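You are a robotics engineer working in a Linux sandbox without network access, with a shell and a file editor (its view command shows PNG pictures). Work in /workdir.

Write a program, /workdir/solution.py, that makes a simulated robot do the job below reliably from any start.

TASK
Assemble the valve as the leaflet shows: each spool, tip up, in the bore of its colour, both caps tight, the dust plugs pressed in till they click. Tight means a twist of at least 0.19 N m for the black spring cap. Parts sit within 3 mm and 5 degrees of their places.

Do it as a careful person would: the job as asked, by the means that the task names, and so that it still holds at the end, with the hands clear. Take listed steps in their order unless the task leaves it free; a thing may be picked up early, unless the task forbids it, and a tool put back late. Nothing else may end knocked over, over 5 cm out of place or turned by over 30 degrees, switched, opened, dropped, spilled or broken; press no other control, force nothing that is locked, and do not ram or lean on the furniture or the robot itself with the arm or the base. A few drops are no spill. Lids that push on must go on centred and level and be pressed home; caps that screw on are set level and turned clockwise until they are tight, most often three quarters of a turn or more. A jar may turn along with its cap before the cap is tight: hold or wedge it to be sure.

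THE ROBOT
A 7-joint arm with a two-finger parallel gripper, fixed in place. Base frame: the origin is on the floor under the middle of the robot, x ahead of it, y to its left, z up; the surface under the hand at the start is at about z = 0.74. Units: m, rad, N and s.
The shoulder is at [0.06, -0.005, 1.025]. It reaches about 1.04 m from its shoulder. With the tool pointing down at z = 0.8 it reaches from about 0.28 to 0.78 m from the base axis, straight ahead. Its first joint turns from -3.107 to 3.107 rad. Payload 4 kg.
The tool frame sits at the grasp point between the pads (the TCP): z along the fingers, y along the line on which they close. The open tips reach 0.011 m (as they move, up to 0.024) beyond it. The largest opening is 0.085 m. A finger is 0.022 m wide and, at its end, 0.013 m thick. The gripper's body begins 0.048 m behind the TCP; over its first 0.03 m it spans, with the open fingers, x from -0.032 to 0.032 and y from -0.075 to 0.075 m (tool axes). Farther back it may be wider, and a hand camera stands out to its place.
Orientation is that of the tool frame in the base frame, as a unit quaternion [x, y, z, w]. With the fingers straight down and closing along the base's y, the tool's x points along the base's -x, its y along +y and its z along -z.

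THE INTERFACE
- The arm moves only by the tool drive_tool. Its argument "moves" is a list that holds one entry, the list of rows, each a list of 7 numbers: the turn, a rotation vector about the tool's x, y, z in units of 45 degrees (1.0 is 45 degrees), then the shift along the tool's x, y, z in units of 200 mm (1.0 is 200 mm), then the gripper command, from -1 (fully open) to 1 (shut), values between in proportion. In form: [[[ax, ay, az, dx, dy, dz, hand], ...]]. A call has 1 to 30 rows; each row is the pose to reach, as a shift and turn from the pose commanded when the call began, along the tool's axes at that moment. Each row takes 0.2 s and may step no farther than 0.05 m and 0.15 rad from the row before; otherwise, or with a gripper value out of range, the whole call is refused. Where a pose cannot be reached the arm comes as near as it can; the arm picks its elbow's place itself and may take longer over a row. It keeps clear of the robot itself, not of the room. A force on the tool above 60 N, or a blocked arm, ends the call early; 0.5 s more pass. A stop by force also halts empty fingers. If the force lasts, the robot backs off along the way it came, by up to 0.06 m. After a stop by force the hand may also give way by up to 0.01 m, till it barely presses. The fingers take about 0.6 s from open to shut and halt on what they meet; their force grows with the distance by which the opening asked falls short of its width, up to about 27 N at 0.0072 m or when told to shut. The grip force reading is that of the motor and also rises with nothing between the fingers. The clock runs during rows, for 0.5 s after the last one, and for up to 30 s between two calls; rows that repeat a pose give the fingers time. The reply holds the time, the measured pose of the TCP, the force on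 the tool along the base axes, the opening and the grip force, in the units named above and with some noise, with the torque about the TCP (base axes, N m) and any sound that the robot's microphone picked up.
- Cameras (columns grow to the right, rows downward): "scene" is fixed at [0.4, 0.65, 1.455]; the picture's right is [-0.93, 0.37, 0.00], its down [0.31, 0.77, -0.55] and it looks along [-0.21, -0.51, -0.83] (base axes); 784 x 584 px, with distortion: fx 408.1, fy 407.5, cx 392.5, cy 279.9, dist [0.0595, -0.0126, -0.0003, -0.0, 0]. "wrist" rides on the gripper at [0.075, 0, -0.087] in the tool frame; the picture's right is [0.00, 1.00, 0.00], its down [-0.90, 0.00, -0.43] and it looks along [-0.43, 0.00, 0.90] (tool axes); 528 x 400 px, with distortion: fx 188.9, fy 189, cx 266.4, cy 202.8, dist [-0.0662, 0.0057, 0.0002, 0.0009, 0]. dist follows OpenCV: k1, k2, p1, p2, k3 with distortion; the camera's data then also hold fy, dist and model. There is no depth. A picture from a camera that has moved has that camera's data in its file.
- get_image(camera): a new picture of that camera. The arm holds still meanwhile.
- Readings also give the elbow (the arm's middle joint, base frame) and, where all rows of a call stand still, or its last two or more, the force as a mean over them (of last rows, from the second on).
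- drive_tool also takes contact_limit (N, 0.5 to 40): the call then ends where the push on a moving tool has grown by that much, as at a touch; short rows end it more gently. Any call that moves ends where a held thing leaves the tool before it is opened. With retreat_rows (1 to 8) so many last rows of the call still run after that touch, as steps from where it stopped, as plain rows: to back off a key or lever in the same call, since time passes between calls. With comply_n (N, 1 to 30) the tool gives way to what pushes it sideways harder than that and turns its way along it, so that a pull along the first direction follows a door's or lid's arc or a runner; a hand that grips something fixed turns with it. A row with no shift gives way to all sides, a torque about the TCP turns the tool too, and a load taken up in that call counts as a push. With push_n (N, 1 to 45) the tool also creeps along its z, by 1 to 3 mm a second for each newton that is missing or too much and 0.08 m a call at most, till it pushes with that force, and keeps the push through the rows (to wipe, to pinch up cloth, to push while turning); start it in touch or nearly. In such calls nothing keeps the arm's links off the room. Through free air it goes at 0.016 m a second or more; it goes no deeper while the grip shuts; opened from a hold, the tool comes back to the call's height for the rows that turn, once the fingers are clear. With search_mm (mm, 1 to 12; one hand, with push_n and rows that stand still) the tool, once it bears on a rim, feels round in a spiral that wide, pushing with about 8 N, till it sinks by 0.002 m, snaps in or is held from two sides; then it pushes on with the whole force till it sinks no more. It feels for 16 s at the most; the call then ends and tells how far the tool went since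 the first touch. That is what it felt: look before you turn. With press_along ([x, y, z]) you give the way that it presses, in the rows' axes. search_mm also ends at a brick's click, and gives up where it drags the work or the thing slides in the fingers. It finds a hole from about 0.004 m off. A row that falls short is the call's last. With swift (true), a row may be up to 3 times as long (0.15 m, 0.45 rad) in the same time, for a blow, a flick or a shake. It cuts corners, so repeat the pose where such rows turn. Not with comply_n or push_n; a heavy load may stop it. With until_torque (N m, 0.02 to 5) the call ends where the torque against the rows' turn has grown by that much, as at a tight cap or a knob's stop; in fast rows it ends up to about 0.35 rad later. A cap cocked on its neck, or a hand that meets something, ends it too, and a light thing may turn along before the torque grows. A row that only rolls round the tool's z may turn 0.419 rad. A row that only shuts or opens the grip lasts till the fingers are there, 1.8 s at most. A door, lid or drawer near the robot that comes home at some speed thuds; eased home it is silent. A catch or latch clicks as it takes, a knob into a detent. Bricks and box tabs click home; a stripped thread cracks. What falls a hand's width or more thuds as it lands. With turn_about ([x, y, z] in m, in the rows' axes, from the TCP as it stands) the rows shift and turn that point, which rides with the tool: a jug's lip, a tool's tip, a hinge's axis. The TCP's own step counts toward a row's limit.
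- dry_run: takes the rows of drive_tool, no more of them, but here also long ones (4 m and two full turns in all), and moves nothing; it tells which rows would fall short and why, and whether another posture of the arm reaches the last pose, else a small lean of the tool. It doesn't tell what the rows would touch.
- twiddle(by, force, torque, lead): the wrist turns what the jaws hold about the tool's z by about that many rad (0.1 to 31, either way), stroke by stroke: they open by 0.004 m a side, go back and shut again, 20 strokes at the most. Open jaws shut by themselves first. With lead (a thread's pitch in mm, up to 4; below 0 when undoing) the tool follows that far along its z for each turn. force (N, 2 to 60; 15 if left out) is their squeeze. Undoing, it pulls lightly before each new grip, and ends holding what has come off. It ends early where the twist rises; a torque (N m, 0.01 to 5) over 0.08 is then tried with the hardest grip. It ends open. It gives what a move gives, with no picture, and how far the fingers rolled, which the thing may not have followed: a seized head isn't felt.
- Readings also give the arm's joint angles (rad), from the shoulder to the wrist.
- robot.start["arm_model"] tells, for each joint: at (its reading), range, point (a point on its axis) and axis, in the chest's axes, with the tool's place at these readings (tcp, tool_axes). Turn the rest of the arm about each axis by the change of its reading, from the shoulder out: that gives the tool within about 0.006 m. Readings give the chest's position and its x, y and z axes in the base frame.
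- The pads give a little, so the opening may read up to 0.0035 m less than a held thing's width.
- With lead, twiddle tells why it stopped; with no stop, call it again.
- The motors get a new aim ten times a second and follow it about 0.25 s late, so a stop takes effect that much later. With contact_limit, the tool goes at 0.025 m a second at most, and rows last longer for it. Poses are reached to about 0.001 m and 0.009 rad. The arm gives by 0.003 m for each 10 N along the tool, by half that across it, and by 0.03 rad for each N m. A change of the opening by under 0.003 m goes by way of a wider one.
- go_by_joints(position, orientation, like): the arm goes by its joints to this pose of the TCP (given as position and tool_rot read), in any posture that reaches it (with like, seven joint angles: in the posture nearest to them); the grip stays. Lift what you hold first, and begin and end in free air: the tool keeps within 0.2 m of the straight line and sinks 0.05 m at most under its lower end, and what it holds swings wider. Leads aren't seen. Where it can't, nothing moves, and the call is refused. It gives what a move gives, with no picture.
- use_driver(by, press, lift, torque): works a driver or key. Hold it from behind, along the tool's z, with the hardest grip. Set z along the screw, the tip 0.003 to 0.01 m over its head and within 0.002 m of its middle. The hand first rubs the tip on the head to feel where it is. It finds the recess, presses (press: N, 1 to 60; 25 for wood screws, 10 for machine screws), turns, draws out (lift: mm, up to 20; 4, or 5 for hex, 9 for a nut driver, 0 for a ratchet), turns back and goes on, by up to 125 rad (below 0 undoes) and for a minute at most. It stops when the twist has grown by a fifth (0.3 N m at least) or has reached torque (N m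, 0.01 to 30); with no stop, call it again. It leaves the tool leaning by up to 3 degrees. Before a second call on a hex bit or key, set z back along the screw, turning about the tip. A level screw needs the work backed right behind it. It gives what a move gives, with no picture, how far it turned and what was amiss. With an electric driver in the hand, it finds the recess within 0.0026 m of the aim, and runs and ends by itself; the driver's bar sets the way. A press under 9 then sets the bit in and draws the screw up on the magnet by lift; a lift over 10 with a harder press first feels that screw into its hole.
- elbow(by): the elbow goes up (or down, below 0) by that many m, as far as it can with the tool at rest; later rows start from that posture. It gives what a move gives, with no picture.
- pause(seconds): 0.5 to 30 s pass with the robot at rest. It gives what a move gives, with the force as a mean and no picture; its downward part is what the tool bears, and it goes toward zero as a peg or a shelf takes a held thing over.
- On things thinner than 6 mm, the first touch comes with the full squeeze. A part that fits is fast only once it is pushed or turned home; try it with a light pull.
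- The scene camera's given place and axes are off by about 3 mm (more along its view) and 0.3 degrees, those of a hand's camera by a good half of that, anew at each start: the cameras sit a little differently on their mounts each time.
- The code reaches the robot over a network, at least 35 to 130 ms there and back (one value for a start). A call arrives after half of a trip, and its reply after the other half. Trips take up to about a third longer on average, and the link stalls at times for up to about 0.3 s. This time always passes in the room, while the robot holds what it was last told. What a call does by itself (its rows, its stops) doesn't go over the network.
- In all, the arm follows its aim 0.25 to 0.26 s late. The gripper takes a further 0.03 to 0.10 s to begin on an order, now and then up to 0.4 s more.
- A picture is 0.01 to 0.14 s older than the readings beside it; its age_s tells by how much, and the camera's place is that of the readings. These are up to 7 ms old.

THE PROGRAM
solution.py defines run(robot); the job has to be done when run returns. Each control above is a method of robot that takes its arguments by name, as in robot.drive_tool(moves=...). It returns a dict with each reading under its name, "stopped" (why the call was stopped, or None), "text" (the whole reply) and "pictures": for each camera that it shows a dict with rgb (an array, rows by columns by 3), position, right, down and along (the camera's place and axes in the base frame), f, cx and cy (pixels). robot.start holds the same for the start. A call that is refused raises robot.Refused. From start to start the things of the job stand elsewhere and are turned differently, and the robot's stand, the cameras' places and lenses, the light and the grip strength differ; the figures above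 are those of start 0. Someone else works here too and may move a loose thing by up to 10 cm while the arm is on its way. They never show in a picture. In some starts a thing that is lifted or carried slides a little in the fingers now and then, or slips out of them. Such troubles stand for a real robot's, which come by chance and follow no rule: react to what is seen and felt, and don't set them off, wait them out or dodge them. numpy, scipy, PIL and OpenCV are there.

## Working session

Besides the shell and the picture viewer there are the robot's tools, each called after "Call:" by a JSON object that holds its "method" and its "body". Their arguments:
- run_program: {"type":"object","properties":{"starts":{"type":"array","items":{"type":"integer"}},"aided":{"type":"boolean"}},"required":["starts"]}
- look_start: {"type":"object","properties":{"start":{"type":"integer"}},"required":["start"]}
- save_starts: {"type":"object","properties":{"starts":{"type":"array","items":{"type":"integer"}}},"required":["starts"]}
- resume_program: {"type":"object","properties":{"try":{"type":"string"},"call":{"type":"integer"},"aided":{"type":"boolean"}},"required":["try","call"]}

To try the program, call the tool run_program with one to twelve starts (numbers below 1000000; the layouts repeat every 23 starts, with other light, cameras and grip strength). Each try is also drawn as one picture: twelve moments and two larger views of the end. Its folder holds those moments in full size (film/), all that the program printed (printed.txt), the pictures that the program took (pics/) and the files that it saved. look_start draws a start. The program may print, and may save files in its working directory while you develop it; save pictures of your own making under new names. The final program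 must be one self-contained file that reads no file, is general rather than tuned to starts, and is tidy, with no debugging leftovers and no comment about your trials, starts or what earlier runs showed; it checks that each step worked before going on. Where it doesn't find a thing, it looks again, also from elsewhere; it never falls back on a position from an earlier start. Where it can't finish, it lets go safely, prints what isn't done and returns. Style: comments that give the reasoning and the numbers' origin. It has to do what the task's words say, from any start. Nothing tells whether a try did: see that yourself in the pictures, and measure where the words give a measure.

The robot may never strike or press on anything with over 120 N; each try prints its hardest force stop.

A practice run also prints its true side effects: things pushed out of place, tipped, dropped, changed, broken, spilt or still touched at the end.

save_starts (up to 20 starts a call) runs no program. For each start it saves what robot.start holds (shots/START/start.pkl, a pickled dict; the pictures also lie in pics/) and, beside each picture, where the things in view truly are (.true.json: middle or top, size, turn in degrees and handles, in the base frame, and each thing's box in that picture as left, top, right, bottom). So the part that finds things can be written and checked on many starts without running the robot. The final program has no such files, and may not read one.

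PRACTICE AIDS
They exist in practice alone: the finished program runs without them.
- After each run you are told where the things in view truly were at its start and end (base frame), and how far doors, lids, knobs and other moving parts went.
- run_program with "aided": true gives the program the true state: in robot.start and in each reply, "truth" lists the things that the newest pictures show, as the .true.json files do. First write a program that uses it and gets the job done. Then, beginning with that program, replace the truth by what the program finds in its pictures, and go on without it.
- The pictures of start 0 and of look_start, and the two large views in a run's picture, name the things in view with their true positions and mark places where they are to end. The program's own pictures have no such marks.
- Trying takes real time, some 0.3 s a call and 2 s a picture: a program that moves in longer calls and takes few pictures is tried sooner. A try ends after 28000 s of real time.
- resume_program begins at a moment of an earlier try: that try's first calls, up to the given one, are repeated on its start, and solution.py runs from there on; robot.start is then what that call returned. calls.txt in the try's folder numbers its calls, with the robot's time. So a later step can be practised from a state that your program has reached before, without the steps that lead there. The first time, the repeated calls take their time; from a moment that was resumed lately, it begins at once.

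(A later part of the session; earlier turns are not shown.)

Call:
{"method": "run_program", "body": {"starts": [18,11,10,14,6,16], "aided": true}}

```text
start 18: the program ran to its end; ended at 36 s after 16 calls; force stops 0; side effects: none; picture: runs/011_start18/film.png
truly, at the start (base frame, m): blue-tipped spool middle [0.631, 0.304, 0.803], turned -106.0 degrees; orange wiper ring middle [0.754, 0.349, 0.744], turned 53.0 degrees; green spring middle [0.464, 0.373, 0.755], turned 71.0 degrees; yellow-tipped spool middle [0.65, 0.371, 0.803], turned -106.0 degrees; orange wiper ring middle [0.505, 0.075, 0.744], turned 35.0 degrees; green spring middle [0.475, 0.45, 0.755], turned 42.0 degrees; black spring cap middle [0.716, 0.135, 0.767], turned -3.0 degrees; black spring cap middle [0.58, -0.061, 0.767], turned -104.0 degrees; red dust plug middle [0.614, -0.115, 0.752], turned 94.0 degrees; red dust plug middle [0.431, 0.052, 0.752], turned -57.0 degrees; red dust plug middle [0.491, 0.079, 0.761], turned 81.0 degrees; dust plug rack middle [0.505, -0.1, 0.749], turned -90.0 degrees
truly, at the end (base frame, m): blue-tipped spool middle [0.631, 0.304, 0.803], turned -106.0 degrees; orange wiper ring middle [0.754, 0.349, 0.744], turned 53.0 degrees; green spring middle [0.464, 0.373, 0.755], turned 71.0 degrees; yellow-tipped spool middle [0.65, 0.371, 0.803], turned -106.0 degrees; orange wiper ring middle [0.505, 0.075, 0.744], turned 35.0 degrees; green spring middle [0.475, 0.45, 0.755], turned 42.0 degrees; black spring cap middle [0.716, 0.135, 0.767], turned -3.0 degrees; black spring cap middle [0.58, -0.061, 0.767], turned -104.0 degrees; red dust plug middle [0.431, 0.052, 0.752], turned -57.0 degrees; red dust plug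 middle [0.491, 0.079, 0.761], turned 81.0 degrees; graded spool pallet middle [0.64, 0.337, 0.757], turned -106.0 degrees; dust plug rack middle [0.505, -0.1, 0.749], turned -90.0 degrees; leaflet middle [0.922, 0.167, 0.873], turned -97.0 degrees
[-0.278, 0.658, 0.003, 1.091, -0.003, 1.395, 0.276]
[-0.278, 0.66, 0.003, 1.091, -0.003, 1.395, 0.276]
[0.461, 0.775, 0.459, 1.279, -0.344, 1.162, -1.899]

start 11: the program ran to its end; ended at 37 s after 16 calls; force stops 0; side effects: none; picture: runs/011_start11/film.png
truly, at the start (base frame, m): blue-tipped spool middle [0.664, -0.002, 0.803], turned -98.0 degrees; orange wiper ring middle [0.537, -0.144, 0.744], turned 153.0 degrees; green spring middle [0.479, -0.073, 0.755], turned -48.0 degrees; yellow-tipped spool middle [0.673, 0.067, 0.803], turned -98.0 degrees; orange wiper ring middle [0.433, -0.217, 0.744], turned 50.0 degrees; green spring middle [0.523, -0.276, 0.755], turned -167.0 degrees; black spring cap middle [0.766, -0.086, 0.767], turned 53.0 degrees; black spring cap middle [0.803, -0.207, 0.767], turned 78.0 degrees; red dust plug middle [0.727, -0.459, 0.752], turned -172.0 degrees; red dust plug middle [0.637, -0.334, 0.752], turned -167.0 degrees; red dust plug middle [0.484, -0.444, 0.75], turned -26.0 degrees; graded spool pallet middle [0.669, 0.032, 0.757], turned -98.0 degrees
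truly, at the end (base frame, m): blue-tipped spool middle [0.664, -0.002, 0.803], turned -98.0 degrees; orange wiper ring middle [0.537, -0.144, 0.744], turned 153.0 degrees; green spring middle [0.479, -0.073, 0.755], turned -48.0 degrees; yellow-tipped spool middle [0.673, 0.067, 0.803], turned -98.0 degrees; orange wiper ring middle [0.433, -0.217, 0.744], turned 50.0 degrees; green spring middle [0.523, -0.276, 0.755], turned -167.0 degrees; black spring cap middle [0.766, -0.086, 0.767], turned 53.0 degrees; black spring cap middle [0.803, -0.207, 0.767], turned 78.0 degrees; red dust plug middle [0.727, -0.459, 0.752], turned -172.0 degrees; red dust plug middle [0.637, -0.334, 0.752], turned -167.0 degrees; red dust plug middle [0.484, -0.444, 0.75], turned -26.0 degrees; graded spool pallet middle [0.669, 0.032, 0.757], turned -98.0 degrees; dust plug rack middle [0.534, -0.397, 0.749], turned -76.0 degrees; leaflet middle [0.965, -0.233, 0.873], turned -88.0 degrees
[-0.721, 1.044, -0.202, 0.328, 0.175, 1.777, 0.66]
[-0.721, 1.044, -0.202, 0.328, 0.175, 1.777, 0.66]
[-0.222, 0.775, 0.148, 1.218, -0.117, 1.154, -1.541]

start 10: the program ran to its end; ended at 39 s after 16 calls; force stops 0; side effects: none; picture: runs/011_start10/film.png
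truly, at the start (base frame, m): blue-tipped spool middle [0.441, 0.422, 0.803], turned -56.0 degrees; orange wiper ring middle [0.359, 0.367, 0.744], turned 173.0 degrees; green spring middle [0.492, 0.097, 0.755], turned 70.0 degrees; yellow-tipped spool middle [0.402, 0.48, 0.803], turned -56.0 degrees; orange wiper ring middle [0.298, 0.344, 0.744], turned 166.0 degrees; black spring cap middle [0.451, 0.182, 0.767], turned -158.0 degrees; black spring cap middle [0.668, 0.017, 0.767], turned 32.0 degrees; red dust plug middle [0.665, -0.156, 0.752], turned -146.0 degrees; red dust plug middle [0.487, 0.006, 0.752], turned -86.0 degrees; red dust plug middle [0.685, 0.217, 0.752], turned 141.0 degrees; dust plug rack middle [0.569, 0.004, 0.749], turned -45.0 degrees
truly, at the end (base frame, m): blue-tipped spool middle [0.441, 0.422, 0.803], turned -56.0 degrees; orange wiper ring middle [0.359, 0.367, 0.744], turned 173.0 degrees; green spring middle [0.492, 0.097, 0.755], turned 70.0 degrees; yellow-tipped spool middle [0.402, 0.48, 0.803], turned -56.0 degrees; orange wiper ring middle [0.298, 0.344, 0.744], turned 166.0 degrees; green spring middle [0.606, 0.281, 0.755], turned -25.0 degrees; black spring cap middle [0.451, 0.182, 0.767], turned -158.0 degrees; black spring cap middle [0.668, 0.017, 0.767], turned 32.0 degrees; red dust plug middle [0.665, -0.156, 0.752], turned -146.0 degrees; red dust plug middle [0.487, 0.006, 0.752], turned -86.0 degrees; red dust plug middle [0.685, 0.217, 0.752], turned 141.0 degrees; graded spool pallet middle [0.421, 0.451, 0.757], turned -56.0 degrees; dust plug rack middle [0.569, 0.004, 0.749], turned -45.0 degrees; leaflet middle [0.644, 0.493, 0.873], turned -38.0 degrees
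[-0.099, 0.822, -0.433, 0.838, 0.311, 1.534, 0.548]
[-0.042, 0.801, -0.267, 0.843, 0.19, 1.518, 0.609]
[0.579, 0.579, 0.084, 1.597, -0.058, 0.969, -1.628]

start 14: the program ran to its end; ended at 34 s after 15 calls; force stops 0; side effects: none; picture: runs/011_start14/film.png
truly, at the start (base frame, m): blue-tipped spool middle [0.195, 0.542, 0.803], turned -9.0 degrees; orange wiper ring middle [0.262, 0.782, 0.744], turned 128.0 degrees; green spring middle [0.3, 0.638, 0.755], turned 162.0 degrees; yellow-tipped spool middle [0.126, 0.553, 0.803], turned -9.0 degrees; orange wiper ring middle [0.32, 0.347, 0.744], turned -144.0 degrees; green spring middle [0.536, 0.357, 0.755], turned 52.0 degrees; black spring cap middle [0.543, 0.209, 0.767], turned 121.0 degrees; black spring cap middle [0.397, 0.148, 0.767], turned -116.0 degrees; red dust plug middle [0.289, 0.267, 0.752], turned -116.0 degrees; red dust plug middle [0.491, 0.431, 0.752], turned 1.0 degrees; red dust plug middle [0.253, 0.31, 0.752], turned 26.0 degrees; dust plug rack middle [0.463, 0.18, 0.749], turned -45.0 degrees
truly, at the end (base frame, m): blue-tipped spool middle [0.195, 0.542, 0.803], turned -9.0 degrees; orange wiper ring middle [0.262, 0.782, 0.744], turned 128.0 degrees; green spring middle [0.3, 0.638, 0.755], turned 162.0 degrees; yellow-tipped spool middle [0.126, 0.553, 0.803], turned -9.0 degrees; orange wiper ring middle [0.32, 0.347, 0.744], turned -144.0 degrees; green spring middle [0.536, 0.357, 0.755], turned 52.0 degrees; black spring cap middle [0.543, 0.209, 0.767], turned 121.0 degrees; black spring cap middle [0.397, 0.148, 0.767], turned -116.0 degrees; red dust plug middle [0.289, 0.267, 0.752], turned -116.0 degrees; red dust plug middle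 [0.491, 0.431, 0.752], turned 1.0 degrees; red dust plug middle [0.253, 0.31, 0.752], turned 26.0 degrees; leaflet middle [0.566, 0.565, 0.873], turned -45.0 degrees; graded spool pallet middle [0.16, 0.547, 0.757], turned -9.0 degrees; dust plug rack middle [0.463, 0.18, 0.749], turned -45.0 degrees
[0.567, 0.62, 0.337, 1.182, -0.197, 1.375, 0.52]
[0.567, 0.62, 0.337, 1.182, -0.197, 1.375, 0.52]
[1.319, 0.728, 0.705, 1.475, -0.499, 1.122, -1.672]

start 6: the program ran to its end; ended at 36 s after 16 calls; force stops 0; side effects: none; picture: runs/011_start6/film.png
truly, at the start (base frame, m): blue-tipped spool middle [0.513, 0.415, 0.803], turned -108.0 degrees; orange wiper ring middle [0.374, 0.513, 0.744], turned -66.0 degrees; green spring middle [0.297, 0.46, 0.755], turned 109.0 degrees; yellow-tipped spool middle [0.535, 0.482, 0.803], turned -108.0 degrees; orange wiper ring middle [0.334, 0.387, 0.744], turned -41.0 degrees; green spring middle [0.296, 0.196, 0.755], turned 90.0 degrees; black spring cap middle [0.383, 0.131, 0.767], turned -36.0 degrees; black spring cap middle [0.333, -0.175, 0.767], turned -120.0 degrees; red dust plug middle [0.477, -0.037, 0.752], turned 18.0 degrees; red dust plug middle [0.354, 0.242, 0.752], turned -18.0 degrees; red dust plug middle [0.57, 0.119, 0.752], turned -60.0 degrees; dust plug rack middle [0.355, -0.05, 0.749], turned -90.0 degrees
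truly, at the end (base frame, m): blue-tipped spool middle [0.513, 0.415, 0.803], turned -108.0 degrees; orange wiper ring middle [0.374, 0.513, 0.744], turned -66.0 degrees; green spring middle [0.297, 0.46, 0.755], turned 109.0 degrees; orange wiper ring middle [0.334, 0.387, 0.744], turned -41.0 degrees; green spring middle [0.296, 0.196, 0.755], turned 90.0 degrees; black spring cap middle [0.383, 0.131, 0.767], turned -36.0 degrees; black spring cap middle [0.333, -0.175, 0.767], turned -120.0 degrees; red dust plug middle [0.477, -0.037, 0.752], turned 18.0 degrees; red dust plug middle [0.354, 0.242, 0.752], turned -18.0 degrees; red dust plug middle [0.57, 0.119, 0.752], turned -60.0 degrees; dust plug rack middle [0.355, -0.05, 0.749], turned -90.0 degrees; graded spool pallet middle [0.524, 0.449, 0.757], turned -108.0 degrees; leaflet middle [0.776, 0.147, 0.873], turned -87.0 degrees
[-0.171, 0.284, 0.094, 1.698, -0.024, 1.162, 0.276]
[-0.171, 0.284, 0.094, 1.698, -0.024, 1.162, 0.276]
[0.586, 0.497, 0.243, 1.763, -0.152, 0.901, -2.194]

start 16: the program ran to its end; ended at 37 s after 16 calls; force stops 0; side effects: none; picture: runs/011_start16/film.png
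truly, at the start (base frame, m): blue-tipped spool middle [0.207, 0.607, 0.803], turned -76.0 degrees; orange wiper ring middle [0.088, 0.752, 0.744], turned -36.0 degrees; green spring middle [0.522, 0.493, 0.755], turned -66.0 degrees; yellow-tipped spool middle [0.19, 0.675, 0.803], turned -76.0 degrees; orange wiper ring middle [0.042, 0.682, 0.744], turned -140.0 degrees; green spring middle [0.284, 0.484, 0.755], turned 154.0 degrees; black spring cap middle [0.311, 0.413, 0.767], turned -152.0 degrees; black spring cap middle [0.557, 0.443, 0.767], turned -125.0 degrees; red dust plug middle [0.458, 0.444, 0.752], turned -123.0 degrees; red dust plug middle [0.511, 0.352, 0.752], turned 153.0 degrees; red dust plug middle [0.551, 0.372, 0.752], turned -38.0 degrees; dust plug rack middle [0.463, 0.322, 0.749], turned -45.0 degrees
truly, at the end (base frame, m): blue-tipped spool middle [0.207, 0.607, 0.803], turned -76.0 degrees; orange wiper ring middle [0.088, 0.752, 0.744], turned -36.0 degrees; green spring middle [0.522, 0.493, 0.755], turned -66.0 degrees; yellow-tipped spool middle [0.19, 0.675, 0.803], turned -76.0 degrees; orange wiper ring middle [0.042, 0.682, 0.744], turned -140.0 degrees; green spring middle [0.284, 0.484, 0.755], turned 154.0 degrees; black spring cap middle [0.311, 0.413, 0.767], turned -152.0 degrees; black spring cap middle [0.557, 0.443, 0.767], turned -125.0 degrees; red dust plug middle [0.458, 0.444, 0.752], turned -123.0 degrees; red dust plug middle [0.511, 0.352, 0.752], turned 153.0 degrees; red dust plug middle [0.551, 0.372, 0.752], turned -38.0 degrees; graded spool pallet middle [0.198, 0.641, 0.757], turned -76.0 degrees; dust plug rack middle [0.463, 0.322, 0.749], turned -45.0 degrees; leaflet middle [0.701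, 0.706, 0.873], turned -54.0 degrees
[0.459, 0.848, -0.443, 0.789, 0.326, 1.557, 0.017]
[0.511, 0.827, -0.284, 0.792, 0.208, 1.541, 0.072]
[1.122, 0.934, 0.169, 0.89, -0.141, 1.323, -2.117]
```

```bash
cd /workdir; ls runs; python3 dev/mont.py view/a.png 3 1 0,0,528,330 runs/011_start18/0*.pkl runs/012_start11/00[0-4]*.pkl
```

```text
002_start1
004_start0
005_start0
006_start0
007_start0
008_start0
009_start0
010_start11
011_start10
011_start11
011_start14
011_start16
011_start18
011_start6Traceback (most recent call last):
  File "/workdir/dev/mont.py", line 12, in <module>
    im=load(f)['rgb'][:,:,::-1] if f.endswith('pkl') else cv2.imread(f)
       ~~~~^^^
  File "/workdir/dev/mont.py", line 2, in load
    def load(f): return pickle.load(open(f,'rb'))['pic']
                                    ~~~~^^^^^^^^
FileNotFoundError: [Errno 2] No such file or directory: 'runs/012_start11/00[0-4]*.pkl'
```

```bash
cd /workdir && ls . src dev runs && cat src/10_head.py
```

```text
.:
dev
pics
runs
shots
solution.py
src
start0
view

dev:
base.py
col.py
e1.py
e2.py
e3.py
e4.py
e5.py
e6.py
e7.py
e8.py
geom1.pkl
geom1.py
handview.py
lay.py
mont.py
sheet.py
v1.py
valves.pkl

runs:
002_start1
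004_start0
005_start0
006_start0
007_start0
008_start0
009_start0
010_start11
011_start10
011_start11
011_start14
011_start16
011_start18
011_start6

src:
10_head.py
50_arm.py
"""Assemble the twin spool valve: spools, wiper rings, springs, spring caps, dust plugs.

The hand camera does nearly all the measuring.  It is first calibrated on the valve's painted
rings; every part is then found by fitting its outline, gripped, measured again in the fingers,
fed into its place by feel, and looked at once more before the next step begins.
Units are m, rad, N and s; places are in the base frame unless a name says otherwise.
"""
from collections import namedtuple

import cv2
import numpy as np
from scipy.ndimage import map_coordinates
from scipy.optimize import least_squares
from scipy.spatial.transform import Rotation

UP = np.array([0.0, 0.0, 1.0])
TABLE_Z = 0.74                      # from the robot's description

# The valve, measured with the hand camera and by touch.  Its frame has the origin on the table
# midway between the bores, u from the blue bore to the yellow one, and v away from the ports.
VALVE_TOP = TABLE_Z + 0.085
BOSS_TOP = TABLE_Z + 0.095          # the threaded necks round the bores
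BORES = {"blue": (-0.040, 0.0), "yellow": (0.040, 0.0)}
PORTS = [(-0.048, -0.0583), (0.0, -0.0583), (0.048, -0.0583)]
PORT_RADIUS = 0.0067
PAINT_RADII = (0.0225, 0.0275)      # the coloured ring painted round each bore

# The arm, from its description and its arm_model.
SHOULDER = np.array([0.06, -0.005, 1.025])
WRIST_BEHIND_TCP = 0.3095
WRIST_REACH = 0.722                 # upper arm and forearm give 0.735; the elbow stays a little bent
# With the elbow up, the last joint is in the middle of its +-175 degrees when the hand camera
# looks back at the robot.  Headings keep 40 degrees away from either end.
SWING_MIDDLE, SWING_LIMIT = -np.pi, np.radians(135)
FULL_OPENING = 0.085

Box = namedtuple("Box", "centre axes half")


def unit(vector):
    return vector / np.linalg.norm(vector, axis=-1, keepdims=True)


def turn(rotation_vector):
    return Rotation.from_rotvec(rotation_vector).as_matrix()


def turn_between(axes_from, axes_to):
    """The rotation vector, in the first axes, that leads to the second."""
    return Rotation.from_matrix(axes_from.T @ axes_to).as_rotvec()


def wrap(angle):
    return (angle + np.pi) % (2 * np.pi) - np.pi


def at_height(point, z):
    return np.array([point[0], point[1], z])


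def apart(a, b):
    """Distance between two places as seen from above."""
    return float(np.hypot(a[0] - b[0], a[1] - b[1]))


def tool_axes(heading, lean=0.0):
    """Fingers down, the camera looking toward `heading`, the tips leaning that way by `lean`.

    The line on which the fingers close stays level, so the pads lie flat on an upright part.
    """
    return turn(heading * UP) @ turn([0, -lean, 0]) @ np.diag([-1.0, 1.0, -1.0])


def heading_and_lean(axes):
    heading = np.arctan2(-axes[0, 1], axes[1, 1])
    return heading, np.arctan2(axes[:2, 2] @ [np.cos(heading), np.sin(heading)], -axes[2, 2])


def bearing(point):
    """Direction of a place as seen from the shoulder."""
    return np.arctan2(point[1] - SHOULDER[1], point[0] - SHOULDER[0])


def swing(point, heading):
    """How far a heading turns the last joint from its middle when the tool is at `point`."""
    return wrap(heading - bearing(point) - SWING_MIDDLE)


def within_reach(point, axes):
    """`point`, drawn level toward the shoulder as far as the arm's length demands."""
    wrist = point - WRIST_BEHIND_TCP * axes[:, 2] - SHOULDER
    excess = np.hypot(*wrist[:2]) - np.sqrt(WRIST_REACH ** 2 - wrist[2] ** 2)
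    return point - max(excess, 0.0) * unit(at_height(wrist, 0.0))


def tip_reach(opening):
    """How far the tips reach beyond the TCP: they swing on 57 mm links, from 11 to 24 mm."""
    return np.sqrt(0.0568 ** 2 - (opening / 2 - 0.0054) ** 2) - 0.0326


def span_box(low, high, origin=np.zeros(3), axes=np.eye(3)):
    """The box between two corners that are given in the frame (origin, axes)."""
    low, high = np.array(low, float), np.array(high, float)
    return Box(origin + axes @ (low + high) / 2, axes, np.abs(high - low) / 2)


def hand_boxes(opening, origin=np.zeros(3), axes=np.eye(3)):
    """The hand's bulk, pads first: from its description and from scene pictures of the hand."""
    gap, tip = opening / 2, tip_reach(opening)
    spans = []
    for (x, inner, outer, back, front) in (
            (0.011, gap, gap + 0.013, tip - 0.040, tip),                 # pads
            (0.014, gap, gap + 0.031, tip - 0.060, tip - 0.040),         # knuckles
            (0.020, gap, gap + 0.012, -0.060, tip - 0.042),              # inner links
            (0.016, 0.030, 0.077, -0.096, -0.033)):                      # outer links
        spans += [((-x, side * inner, back), (x, side * outer, front)) for side in (1, -1)]
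    spans += [((-0.032, -0.042, -0.100), (0.032, 0.042, -0.048)),        # body
              ((-0.038, -0.038, -0.260), (0.038, 0.038, -0.100)),        # wrist
              ((-0.056, -0.018, -0.123), (-0.030, 0.018, -0.085)),       # cable box
              ((0.036, -0.015, -0.128), (0.101, 0.015, -0.084)),         # hand camera
              ((0.030, -0.046, -0.170), (0.082, 0.046, -0.137))]         # sensor head
    return [span_box(low, high, origin, axes) for low, high in spans]


def box_distance(box, points):
    """Signed distance of points from a box."""
    excess = np.abs((points - box.centre) @ box.axes) - box.half
    return np.linalg.norm(np.maximum(excess, 0), axis=-1) + np.minimum(excess.max(axis=-1), 0)


def crosses(boxes, origin, rays, length=np.inf, margin=0.0):
    """Which rays meet any of the boxes within `length` times their own extent."""
    hit = np.zeros(rays.shape[:-1], bool)
    for box in boxes:
        start, way = (origin - box.centre) @ box.axes, rays @ box.axes + 1e-12
        one, other = (-box.half - margin - start) / way, (box.half + margin - start) / way
        enter, leave = np.minimum(one, other).max(axis=-1), np.maximum(one, other).min(axis=-1)
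        hit |= (enter < leave) & (leave > 0) & (enter < length)
    return hit
```

```bash
cd /workdir && cat src/50_arm.py && cat dev/base.py && cat dev/e8.py && cat dev/mont.py
```

```text
# ---------------------------------------------------------------------------- the arm

class Arm:
    """Turns goals in the base frame into rows, and keeps track of the commanded pose."""

    def __init__(self, robot):
        self.robot = robot
        self.reply = robot.start
        self.aim, self.aim_axes = self.pose()
        self.opening = FULL_OPENING

    def pose(self):
        return (np.array(self.reply["position"], float),
                Rotation.from_quat(self.reply["tool_rot"]).as_matrix())

    def force(self):
        return np.array(self.reply.get("mean force", self.reply["wrist_force"]), float)

    def drive(self, poses, **options):
        """Run through poses (point, axes), one row each.  True if nothing stopped the arm."""
        command = float(np.clip(1 - 2 * self.opening / FULL_OPENING, -1, 1))
        for first in range(0, len(poses), 30):
            part = poses[first:first + 30]
            rows = [[*(turn_between(self.aim_axes, axes) / (np.pi / 4)).tolist(),
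                     *(self.aim_axes.T @ (point - self.aim) / 0.2).tolist(), command]
                    for point, axes in part]
            self.reply = self.robot.drive_tool(moves=[rows], **options)
            point, axes = self.pose()
            goal, goal_axes = part[-1]
            stop = self.reply["stopped"]
            if stop and "row's line" in stop:
                # After a touch the aim lies on the line of travel, level with the tool.
                way = unit(goal - self.aim + 1e-9)
                self.aim = self.aim + way * ((point - self.aim) @ way)
                self.aim_axes = axes if np.linalg.norm(turn_between(axes, self.aim_axes)) > 0.02 \
                    else self.aim_axes
                return False
            if stop or np.linalg.norm(point - goal) > 0.015:
                self.aim, self.aim_axes = point, axes
                return False
            self.aim, self.aim_axes = goal, goal_axes
        return True

    def line(self, point, axes=None, step=0.03, rest=0, **options):
        """Go straight to a pose in rows of `step`, then stand still for `rest` rows."""
        axes = self.aim_axes if axes is None else axes
        shift, spin = point - self.aim, turn_between(self.aim_axes, axes)
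        count = int(np.ceil(max(np.linalg.norm(shift) / step, np.linalg.norm(spin) / 0.12, 0.5)))
        poses = [(self.aim + shift * t, self.aim_axes @ turn(spin * t))
                 for t in np.arange(1, count + 1) / count]
        return self.drive(poses + poses[-1:] * rest, **options)

    def travel(self, point, heading, lean=0.0, height=0.0, rest=0):
        """Rise to `height`, cross over to the pose and come down on it.

        The heading is blended as the last joint's angle, so that joint never meets its end.
        Start and end are eased, which spares a held part and lets the arm settle sooner.
        """
        start = self.aim
        start_heading, start_lean = heading_and_lean(self.aim_axes)
        joint = self.reply["joint angles"][6]
        start_swing = joint + wrap(swing(start, start_heading) - joint)
        corners = np.array([
            [*start, start_swing, start_lean],
            [*start[:2], max(start[2], height), start_swing, start_lean],
            [*point[:2], max(point[2], height), swing(point, heading), lean],
            [*point, swing(point, heading), lean]])
        # Rows may be 0.05 m and 0.15 rad long; the bearing's own change takes up the rest.
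        rows = np.max(np.abs(np.diff(corners, axis=0)) / [0.026, 0.026, 0.026, 0.11, 0.07], axis=1)
        marks = np.concatenate([[0], np.cumsum(np.ceil(rows - 0.05).clip(1e-6))])
        times = np.unique(np.concatenate([np.arange(1, marks[-1]), [0.3, marks[-1] - 0.3]]).clip(0))
        poses, last = [], (self.aim, self.aim_axes)
        for t in [*times, marks[-1]]:
            *place, spin, tilt = [np.interp(t, marks, column) for column in corners.T]
            axes = tool_axes(bearing(place) + SWING_MIDDLE + spin, tilt)
            place = within_reach(np.array(place), axes)
            shift, twist = place - last[0], turn_between(last[1], axes)
            count = int(max(np.linalg.norm(shift) / 0.048, np.linalg.norm(twist) / 0.145)) + 1
            poses += [(last[0] + shift * k / count, last[1] @ turn(twist * k / count))
                      for k in range(1, count + 1)]
            last = (place, axes)
        return self.drive(poses + poses[-1:] * rest)

    def set_opening(self, opening):
        """Open or shut the fingers on the spot; the call lasts till they are there."""
        self.opening = opening
        self.drive([(self.aim, self.aim_axes)])
        return self.reply["grip_width"]


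import numpy as np, cv2, pickle, time
from scipy.spatial.transform import Rotation as Rot

def pose(r):
    return np.array(r['position'],float), Rot.from_quat(r['tool_rot']).as_matrix()
def down(yaw, tilt=0.0):
    # yaw: heading in which the hand camera looks; tilt: fingers lean toward that heading
    return Rot.from_euler('z',yaw).as_matrix() @ Rot.from_euler('y',-tilt).as_matrix() @ np.diag([-1.,1,-1])
def Kd(p):
    return np.array([[p['f'],0,p['cx']],[0,p['fy'],p['cy']],[0,0,1.]]), np.array(p['dist'],float)
def camR(p):
    return np.array([p['right'],p['down'],p['along']],float)
def project(p,X):
    X=np.atleast_2d(X); Y=(X-p['position'])@camR(p).T
    K,d=Kd(p)
    return cv2.projectPoints(Y.reshape(-1,1,3),np.zeros(3),np.zeros(3),K,d)[0].reshape(-1,2)
def ray(p,uv):
    K,d=Kd(p)
    n=cv2.undistortPointsIter(np.array(uv,float).reshape(-1,1,2),K,d,None,None,(3,30,1e-9)).reshape(-1,2)
    return np.c_[n,np.ones(len(n))]@camR(p)
def onplane(p,uv,z):
    v=ray(p,uv); o=np.array(p['position'])
    return o+v*((z-o[2])/v[:,2])[:,None]
def triang(obs):
    A=np.zeros((3,3));b=np.zeros(3)
    for p,uv in obs:
        v=ray(p,uv)[0]; v/=np.linalg.norm(v); M=np.eye(3)-np.outer(v,v); A+=M;b+=M@np.array(p['position'])
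    return np.linalg.solve(A,b)

class Arm:
    def __init__(s,robot):
        s.r=robot; s.last=robot.start; s.hand=-1.0; s.n=0
    def call(s,name,**k):
        s.last=getattr(s.r,name)(**k); return s.last
    def pose(s): return pose(s.last)
    def rows(s,p,R,step=0.04,astep=0.13,hand=None,hold=0):
        p0,R0=s.pose(); d=R0.T@(np.array(p)-p0); w=Rot.from_matrix(R0.T@R).as_rotvec()
        n=max(1,int(np.ceil(max(np.linalg.norm(d)/step,np.linalg.norm(w)/astep))))
        h=s.hand if hand is None else hand
        rows=[[*(w*t/(np.pi/4)),*(d*t/0.2),h] for t in np.arange(1,n+1)/n]
        return [[float(x) for x in r] for r in rows+[rows[-1]]*hold]
    def go(s,p,R=None,step=0.04,hand=None,hold=0,**k):
        if R is None: R=s.pose()[1]
        if hand is not None: s.hand=hand
        for _ in range(8):
            rows=s.rows(p,R,step,hold=hold)
            r=s.call('drive_tool',moves=[rows[:30]],**k)
            if r['stopped'] or len(rows)<=30: break
        if r['stopped']: print('STOP',r['stopped'])
        return r
    def fine(s,p,R=None,**k):
        if R is None: R=s.pose()[1]
        s.go(p,R,**k); return s.go(p,R)
    def grip(s,w,n=2):
        s.hand=float(np.clip(1-2*w/0.085,-1,1))
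        return s.call('drive_tool',moves=[[[0,0,0,0,0,0,s.hand]]*n])
    def pic(s,tag,cam='wrist'):
        r=s.r.get_image(camera=cam); p=r['pictures'][cam]
        pickle.dump({'pic':p,'r':{k:v for k,v in r.items() if k!='pictures'}},open(f'{s.n:03d}_{tag}.pkl','wb')); s.n+=1
        return p
def show(a,tag,tgt=None):
    r=a.last; p,R=pose(r)
    e='' if tgt is None else f' err {np.round((p-tgt)*1e3,1)}'
    print(f"{tag}: t{r['clock']} p{r['position']}{e} z{np.round(R[:2,2]*1e3)} F{r['wrist_force']} T{r['torque']} w{r['grip_width']} g{r['grip_force']} stop={r['stopped']}")
    known=('clock','position','tool_rot','wrist_force','torque','grip_width','grip_force','joint','elbow','chest','stopped')
    x=[l for l in r['text'].split('\n') if not l.startswith(known)]
    if x: print('    ',' | '.join(x))
def truth(a,name=''):
    for t in a.last.get('truth',{}).get('things',[]) if isinstance(a.last.get('truth'),dict) else a.last.get('truth',[]):
        if name in t['name']: print('   T',t['name'],t['centre'],t['tilt'],t['foot_top_z'],t['yaw'])
class Arm2(Arm):
    def __init__(s,robot):
        super().__init__(robot); s.cp,s.cR=pose(robot.start)
    def rows(s,poses,hand=None):
        h=s.hand if hand is None else hand
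        return [[float(x) for x in [*(Rot.from_matrix(s.cR.T@R).as_rotvec()/(np.pi/4)),*(s.cR.T@(p-s.cp)/0.2),h]] for p,R in poses]
    def line(s,p,R,step=0.04,astep=0.13,frm=None):
        p0,R0=frm or (s.cp,s.cR); d=np.array(p)-p0; w=Rot.from_matrix(R0.T@R).as_rotvec()
        n=max(1,int(np.ceil(max(np.linalg.norm(d)/step,np.linalg.norm(w)/astep)-1e-6)))
        return [(p0+d*t,R0@Rot.from_rotvec(w*t).as_matrix()) for t in np.arange(1,n+1)/n]
    def path(s,poses,**k):
        for i in range(0,len(poses),30):
            part=poses[i:i+30]
            r=s.call('drive_tool',moves=[s.rows(part)],**k)
            if r['stopped'] or 'push_n' in k or 'comply_n' in k:
                p,R=pose(r)
                d=part[-1][0]-s.cp; L=np.linalg.norm(d)
                if r['stopped'] and "row's line" in r['stopped'] and L>1e-6:
                    s.cp=s.cp+d*((p-s.cp)@d)/L**2
                else: s.cp,s.cR=p,R
                if r['stopped']: break
            else: s.cp,s.cR=part[-1]
        return r
    def go(s,p,R=None,step=0.04,hand=None,hold=0,**k):
        if R is None: R=s.cR
        if hand is not None: s.hand=hand
        L=s.line(p,R,step); return s.path(L+[L[-1]]*hold,**k)
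    def err(s):
        p,R=s.pose(); return np.round(np.r_[(p-s.cp)*1e3,Rot.from_matrix(R@s.cR.T).as_rotvec()*1e3],1)
Z=np.array([0,0,1.]); SH=np.array([0.06,0,0])
def radial(p): return np.arctan2(p[1],p[0]-0.06)
def hw(w): return float(np.clip(1-2*w/0.085,-1,1))
def aim(a,t,tol=0.0006,n=4):
    a.go(t,step=0.015)
    for i in range(n):
        e=a.pose()[0]-t
        if np.linalg.norm(e[:2])<tol: break
        a.go(t,hold=0)
def pick(a,xy,z,w,yaw,name,safe=0.90,lift=None):
    S=np.array([*xy,0.]); a.go(S+safe*Z,down(yaw),hand=hw(w)); a.go(S+(z+0.04)*Z); a.pic(name+'_look'); aim(a,S+z*Z); a.grip(0,1); show(a,name+' grip',S+z*Z); a.pic(name+'_grip')
    a.go(S+(z+0.03)*Z,step=0.01); a.go(S+(lift or safe)*Z)
def show(a,tag,tgt=None):
    r=a.last; p,R=pose(r)
    e='' if tgt is None else f' err {np.round((p-tgt)*1e3,1)}'
    s=r['stopped']; s=None if s is None else s[:70]
    print(f"{tag}: t{r['clock']} z{p[2]:.4f}{e} F{r['wrist_force']} T{r['torque']} w{r['grip_width']} g{r['grip_force']} stop={s}")
    known=('clock','position','tool_rot','wrist_force','torque','grip_width','grip_force','joint','elbow','chest','stopped')
    x=[l for l in r['text'].split('\n') if not l.startswith(known)]
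    if x: print('    ',' | '.join(x))
def truth(a,name='',near=None):
    for t in a.last.get('truth',[]):
        if name in t['name'] and (near is None or np.hypot(t['centre'][0]-near[0],t['centre'][1]-near[1])<0.03): print('   T',t['name'],t['centre'],t['tilt'],t['foot_top_z'],t['yaw'])
import pickle
def run(robot):
    np.set_printoptions(suppress=True,precision=3)
    VALVES=@@
    a=Arm(robot); n=[0]
    T=[t for t in robot.start['truth'] if 'spool' in t['name'] and 'pallet' not in t['name']][0]
    _,m,ang=min(VALVES,key=lambda v:apart(v[0][T['name'][0]=='y'],T['centre']))
    U=np.array([np.cos(ang),np.sin(ang),0]); V=np.cross(UP,U); M=np.array([*m,0])
    def pic(tag):
        r=robot.get_image(camera='wrist'); pickle.dump({'pic':r['pictures']['wrist'],'r':a.reply,'truth':r['truth']},open(f'{n[0]:03d}_{tag}.pkl','wb')); n[0]+=1
    def cam(u,v,z,h,lean=0):
        R=tool_axes(ang+np.radians(h),lean); p=M+u*U+v*V+z*UP-R@[0.075,0,-0.087]; ok=a.travel(p,ang+np.radians(h),lean,rest=3)
        if not ok or np.linalg.norm(a.pose()[0]-a.aim)>0.003: print('ERR',ok,a.pose()[0]-a.aim,a.reply['stopped'])
    pickle.dump(robot.start,open('start.pkl','wb'))
    cam(0.27,0.03,1.08,-90); print(a.reply['joint angles'])
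    a.reply=robot.elbow(by=0.2); print(a.reply['joint angles'])
    pic('survey')
    cam(0,-0.10,1.08,-90,-0.2); pic('survey')
    cam(-0.27,0.03,1.08,-90); pic('survey')
    for u,v,z,h in ((-0.07,-0.06,0.99,20),(-0.02,0.0,0.965,-55),(0.02,0.04,0.99,-125),(0.06,-0.06,0.975,-200)):
        cam(u,v,z,h); pic('cal')
    print(a.reply['joint angles'])
import sys,pickle,cv2,numpy as np,glob
def load(f): return pickle.load(open(f,'rb'))['pic']
def mont(ims,cols,out):
    h=max(i.shape[0] for i in ims); w=max(i.shape[1] for i in ims)
    rows=(len(ims)+cols-1)//cols; M=np.zeros((rows*h,cols*w,3),np.uint8)
    for k,i in enumerate(ims): M[k//cols*h:k//cols*h+i.shape[0],k%cols*w:k%cols*w+i.shape[1]]=i
    cv2.imwrite(out,M)
if __name__=='__main__':
    out,cols,sc=sys.argv[1],int(sys.argv[2]),float(sys.argv[3]); crop=[int(x) for x in sys.argv[4].split(',')] if sys.argv[4]!='-' else None
    ims=[]
    for f in sys.argv[5:]:
        im=load(f)['rgb'][:,:,::-1] if f.endswith('pkl') else cv2.imread(f)
        if crop: im=im[crop[1]:crop[3],crop[0]:crop[2]]
        im=cv2.resize(np.ascontiguousarray(im),None,fx=sc,fy=sc,interpolation=cv2.INTER_CUBIC)
        cv2.putText(im,f.split('/')[-1].rsplit('.',1)[0],(3,14),0,0.5,(0,255,255),1); ims.append(im)
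    mont(ims,cols,out)
def plot(series,out,lim=3,marks=(),W=1600,H=500):
    im=np.full((H,W,3),255,np.uint8); n=len(series[0]); X=lambda i:int(30+i*(W-40)/n); Y=lambda v:int(H/2-v*H/2/lim)
    for g in np.linspace(-lim,lim,7): cv2.line(im,(0,Y(g)),(W,Y(g)),(200,200,200)); cv2.putText(im,f'{g:.1f}',(0,Y(g)),0,.4,(0,0,0))
    for k,(i,t) in enumerate(marks): cv2.line(im,(X(i-.5),0),(X(i-.5),H),(150,150,150)); cv2.putText(im,t,(X(i-.4),12+12*(k%3)),0,.4,(0,0,0))
    for s,c in zip(series,[(0,0,220),(0,150,0),(220,0,0),(0,0,0),(200,0,200)]):
        p=np.array([(X(i),Y(v)) for i,v in enumerate(s)]); cv2.polylines(im,[p],False,c,1,cv2.LINE_AA)
        for q in p: cv2.circle(im,tuple(int(x) for x in q),2,c,-1)
    cv2.imwrite(out,im)
```

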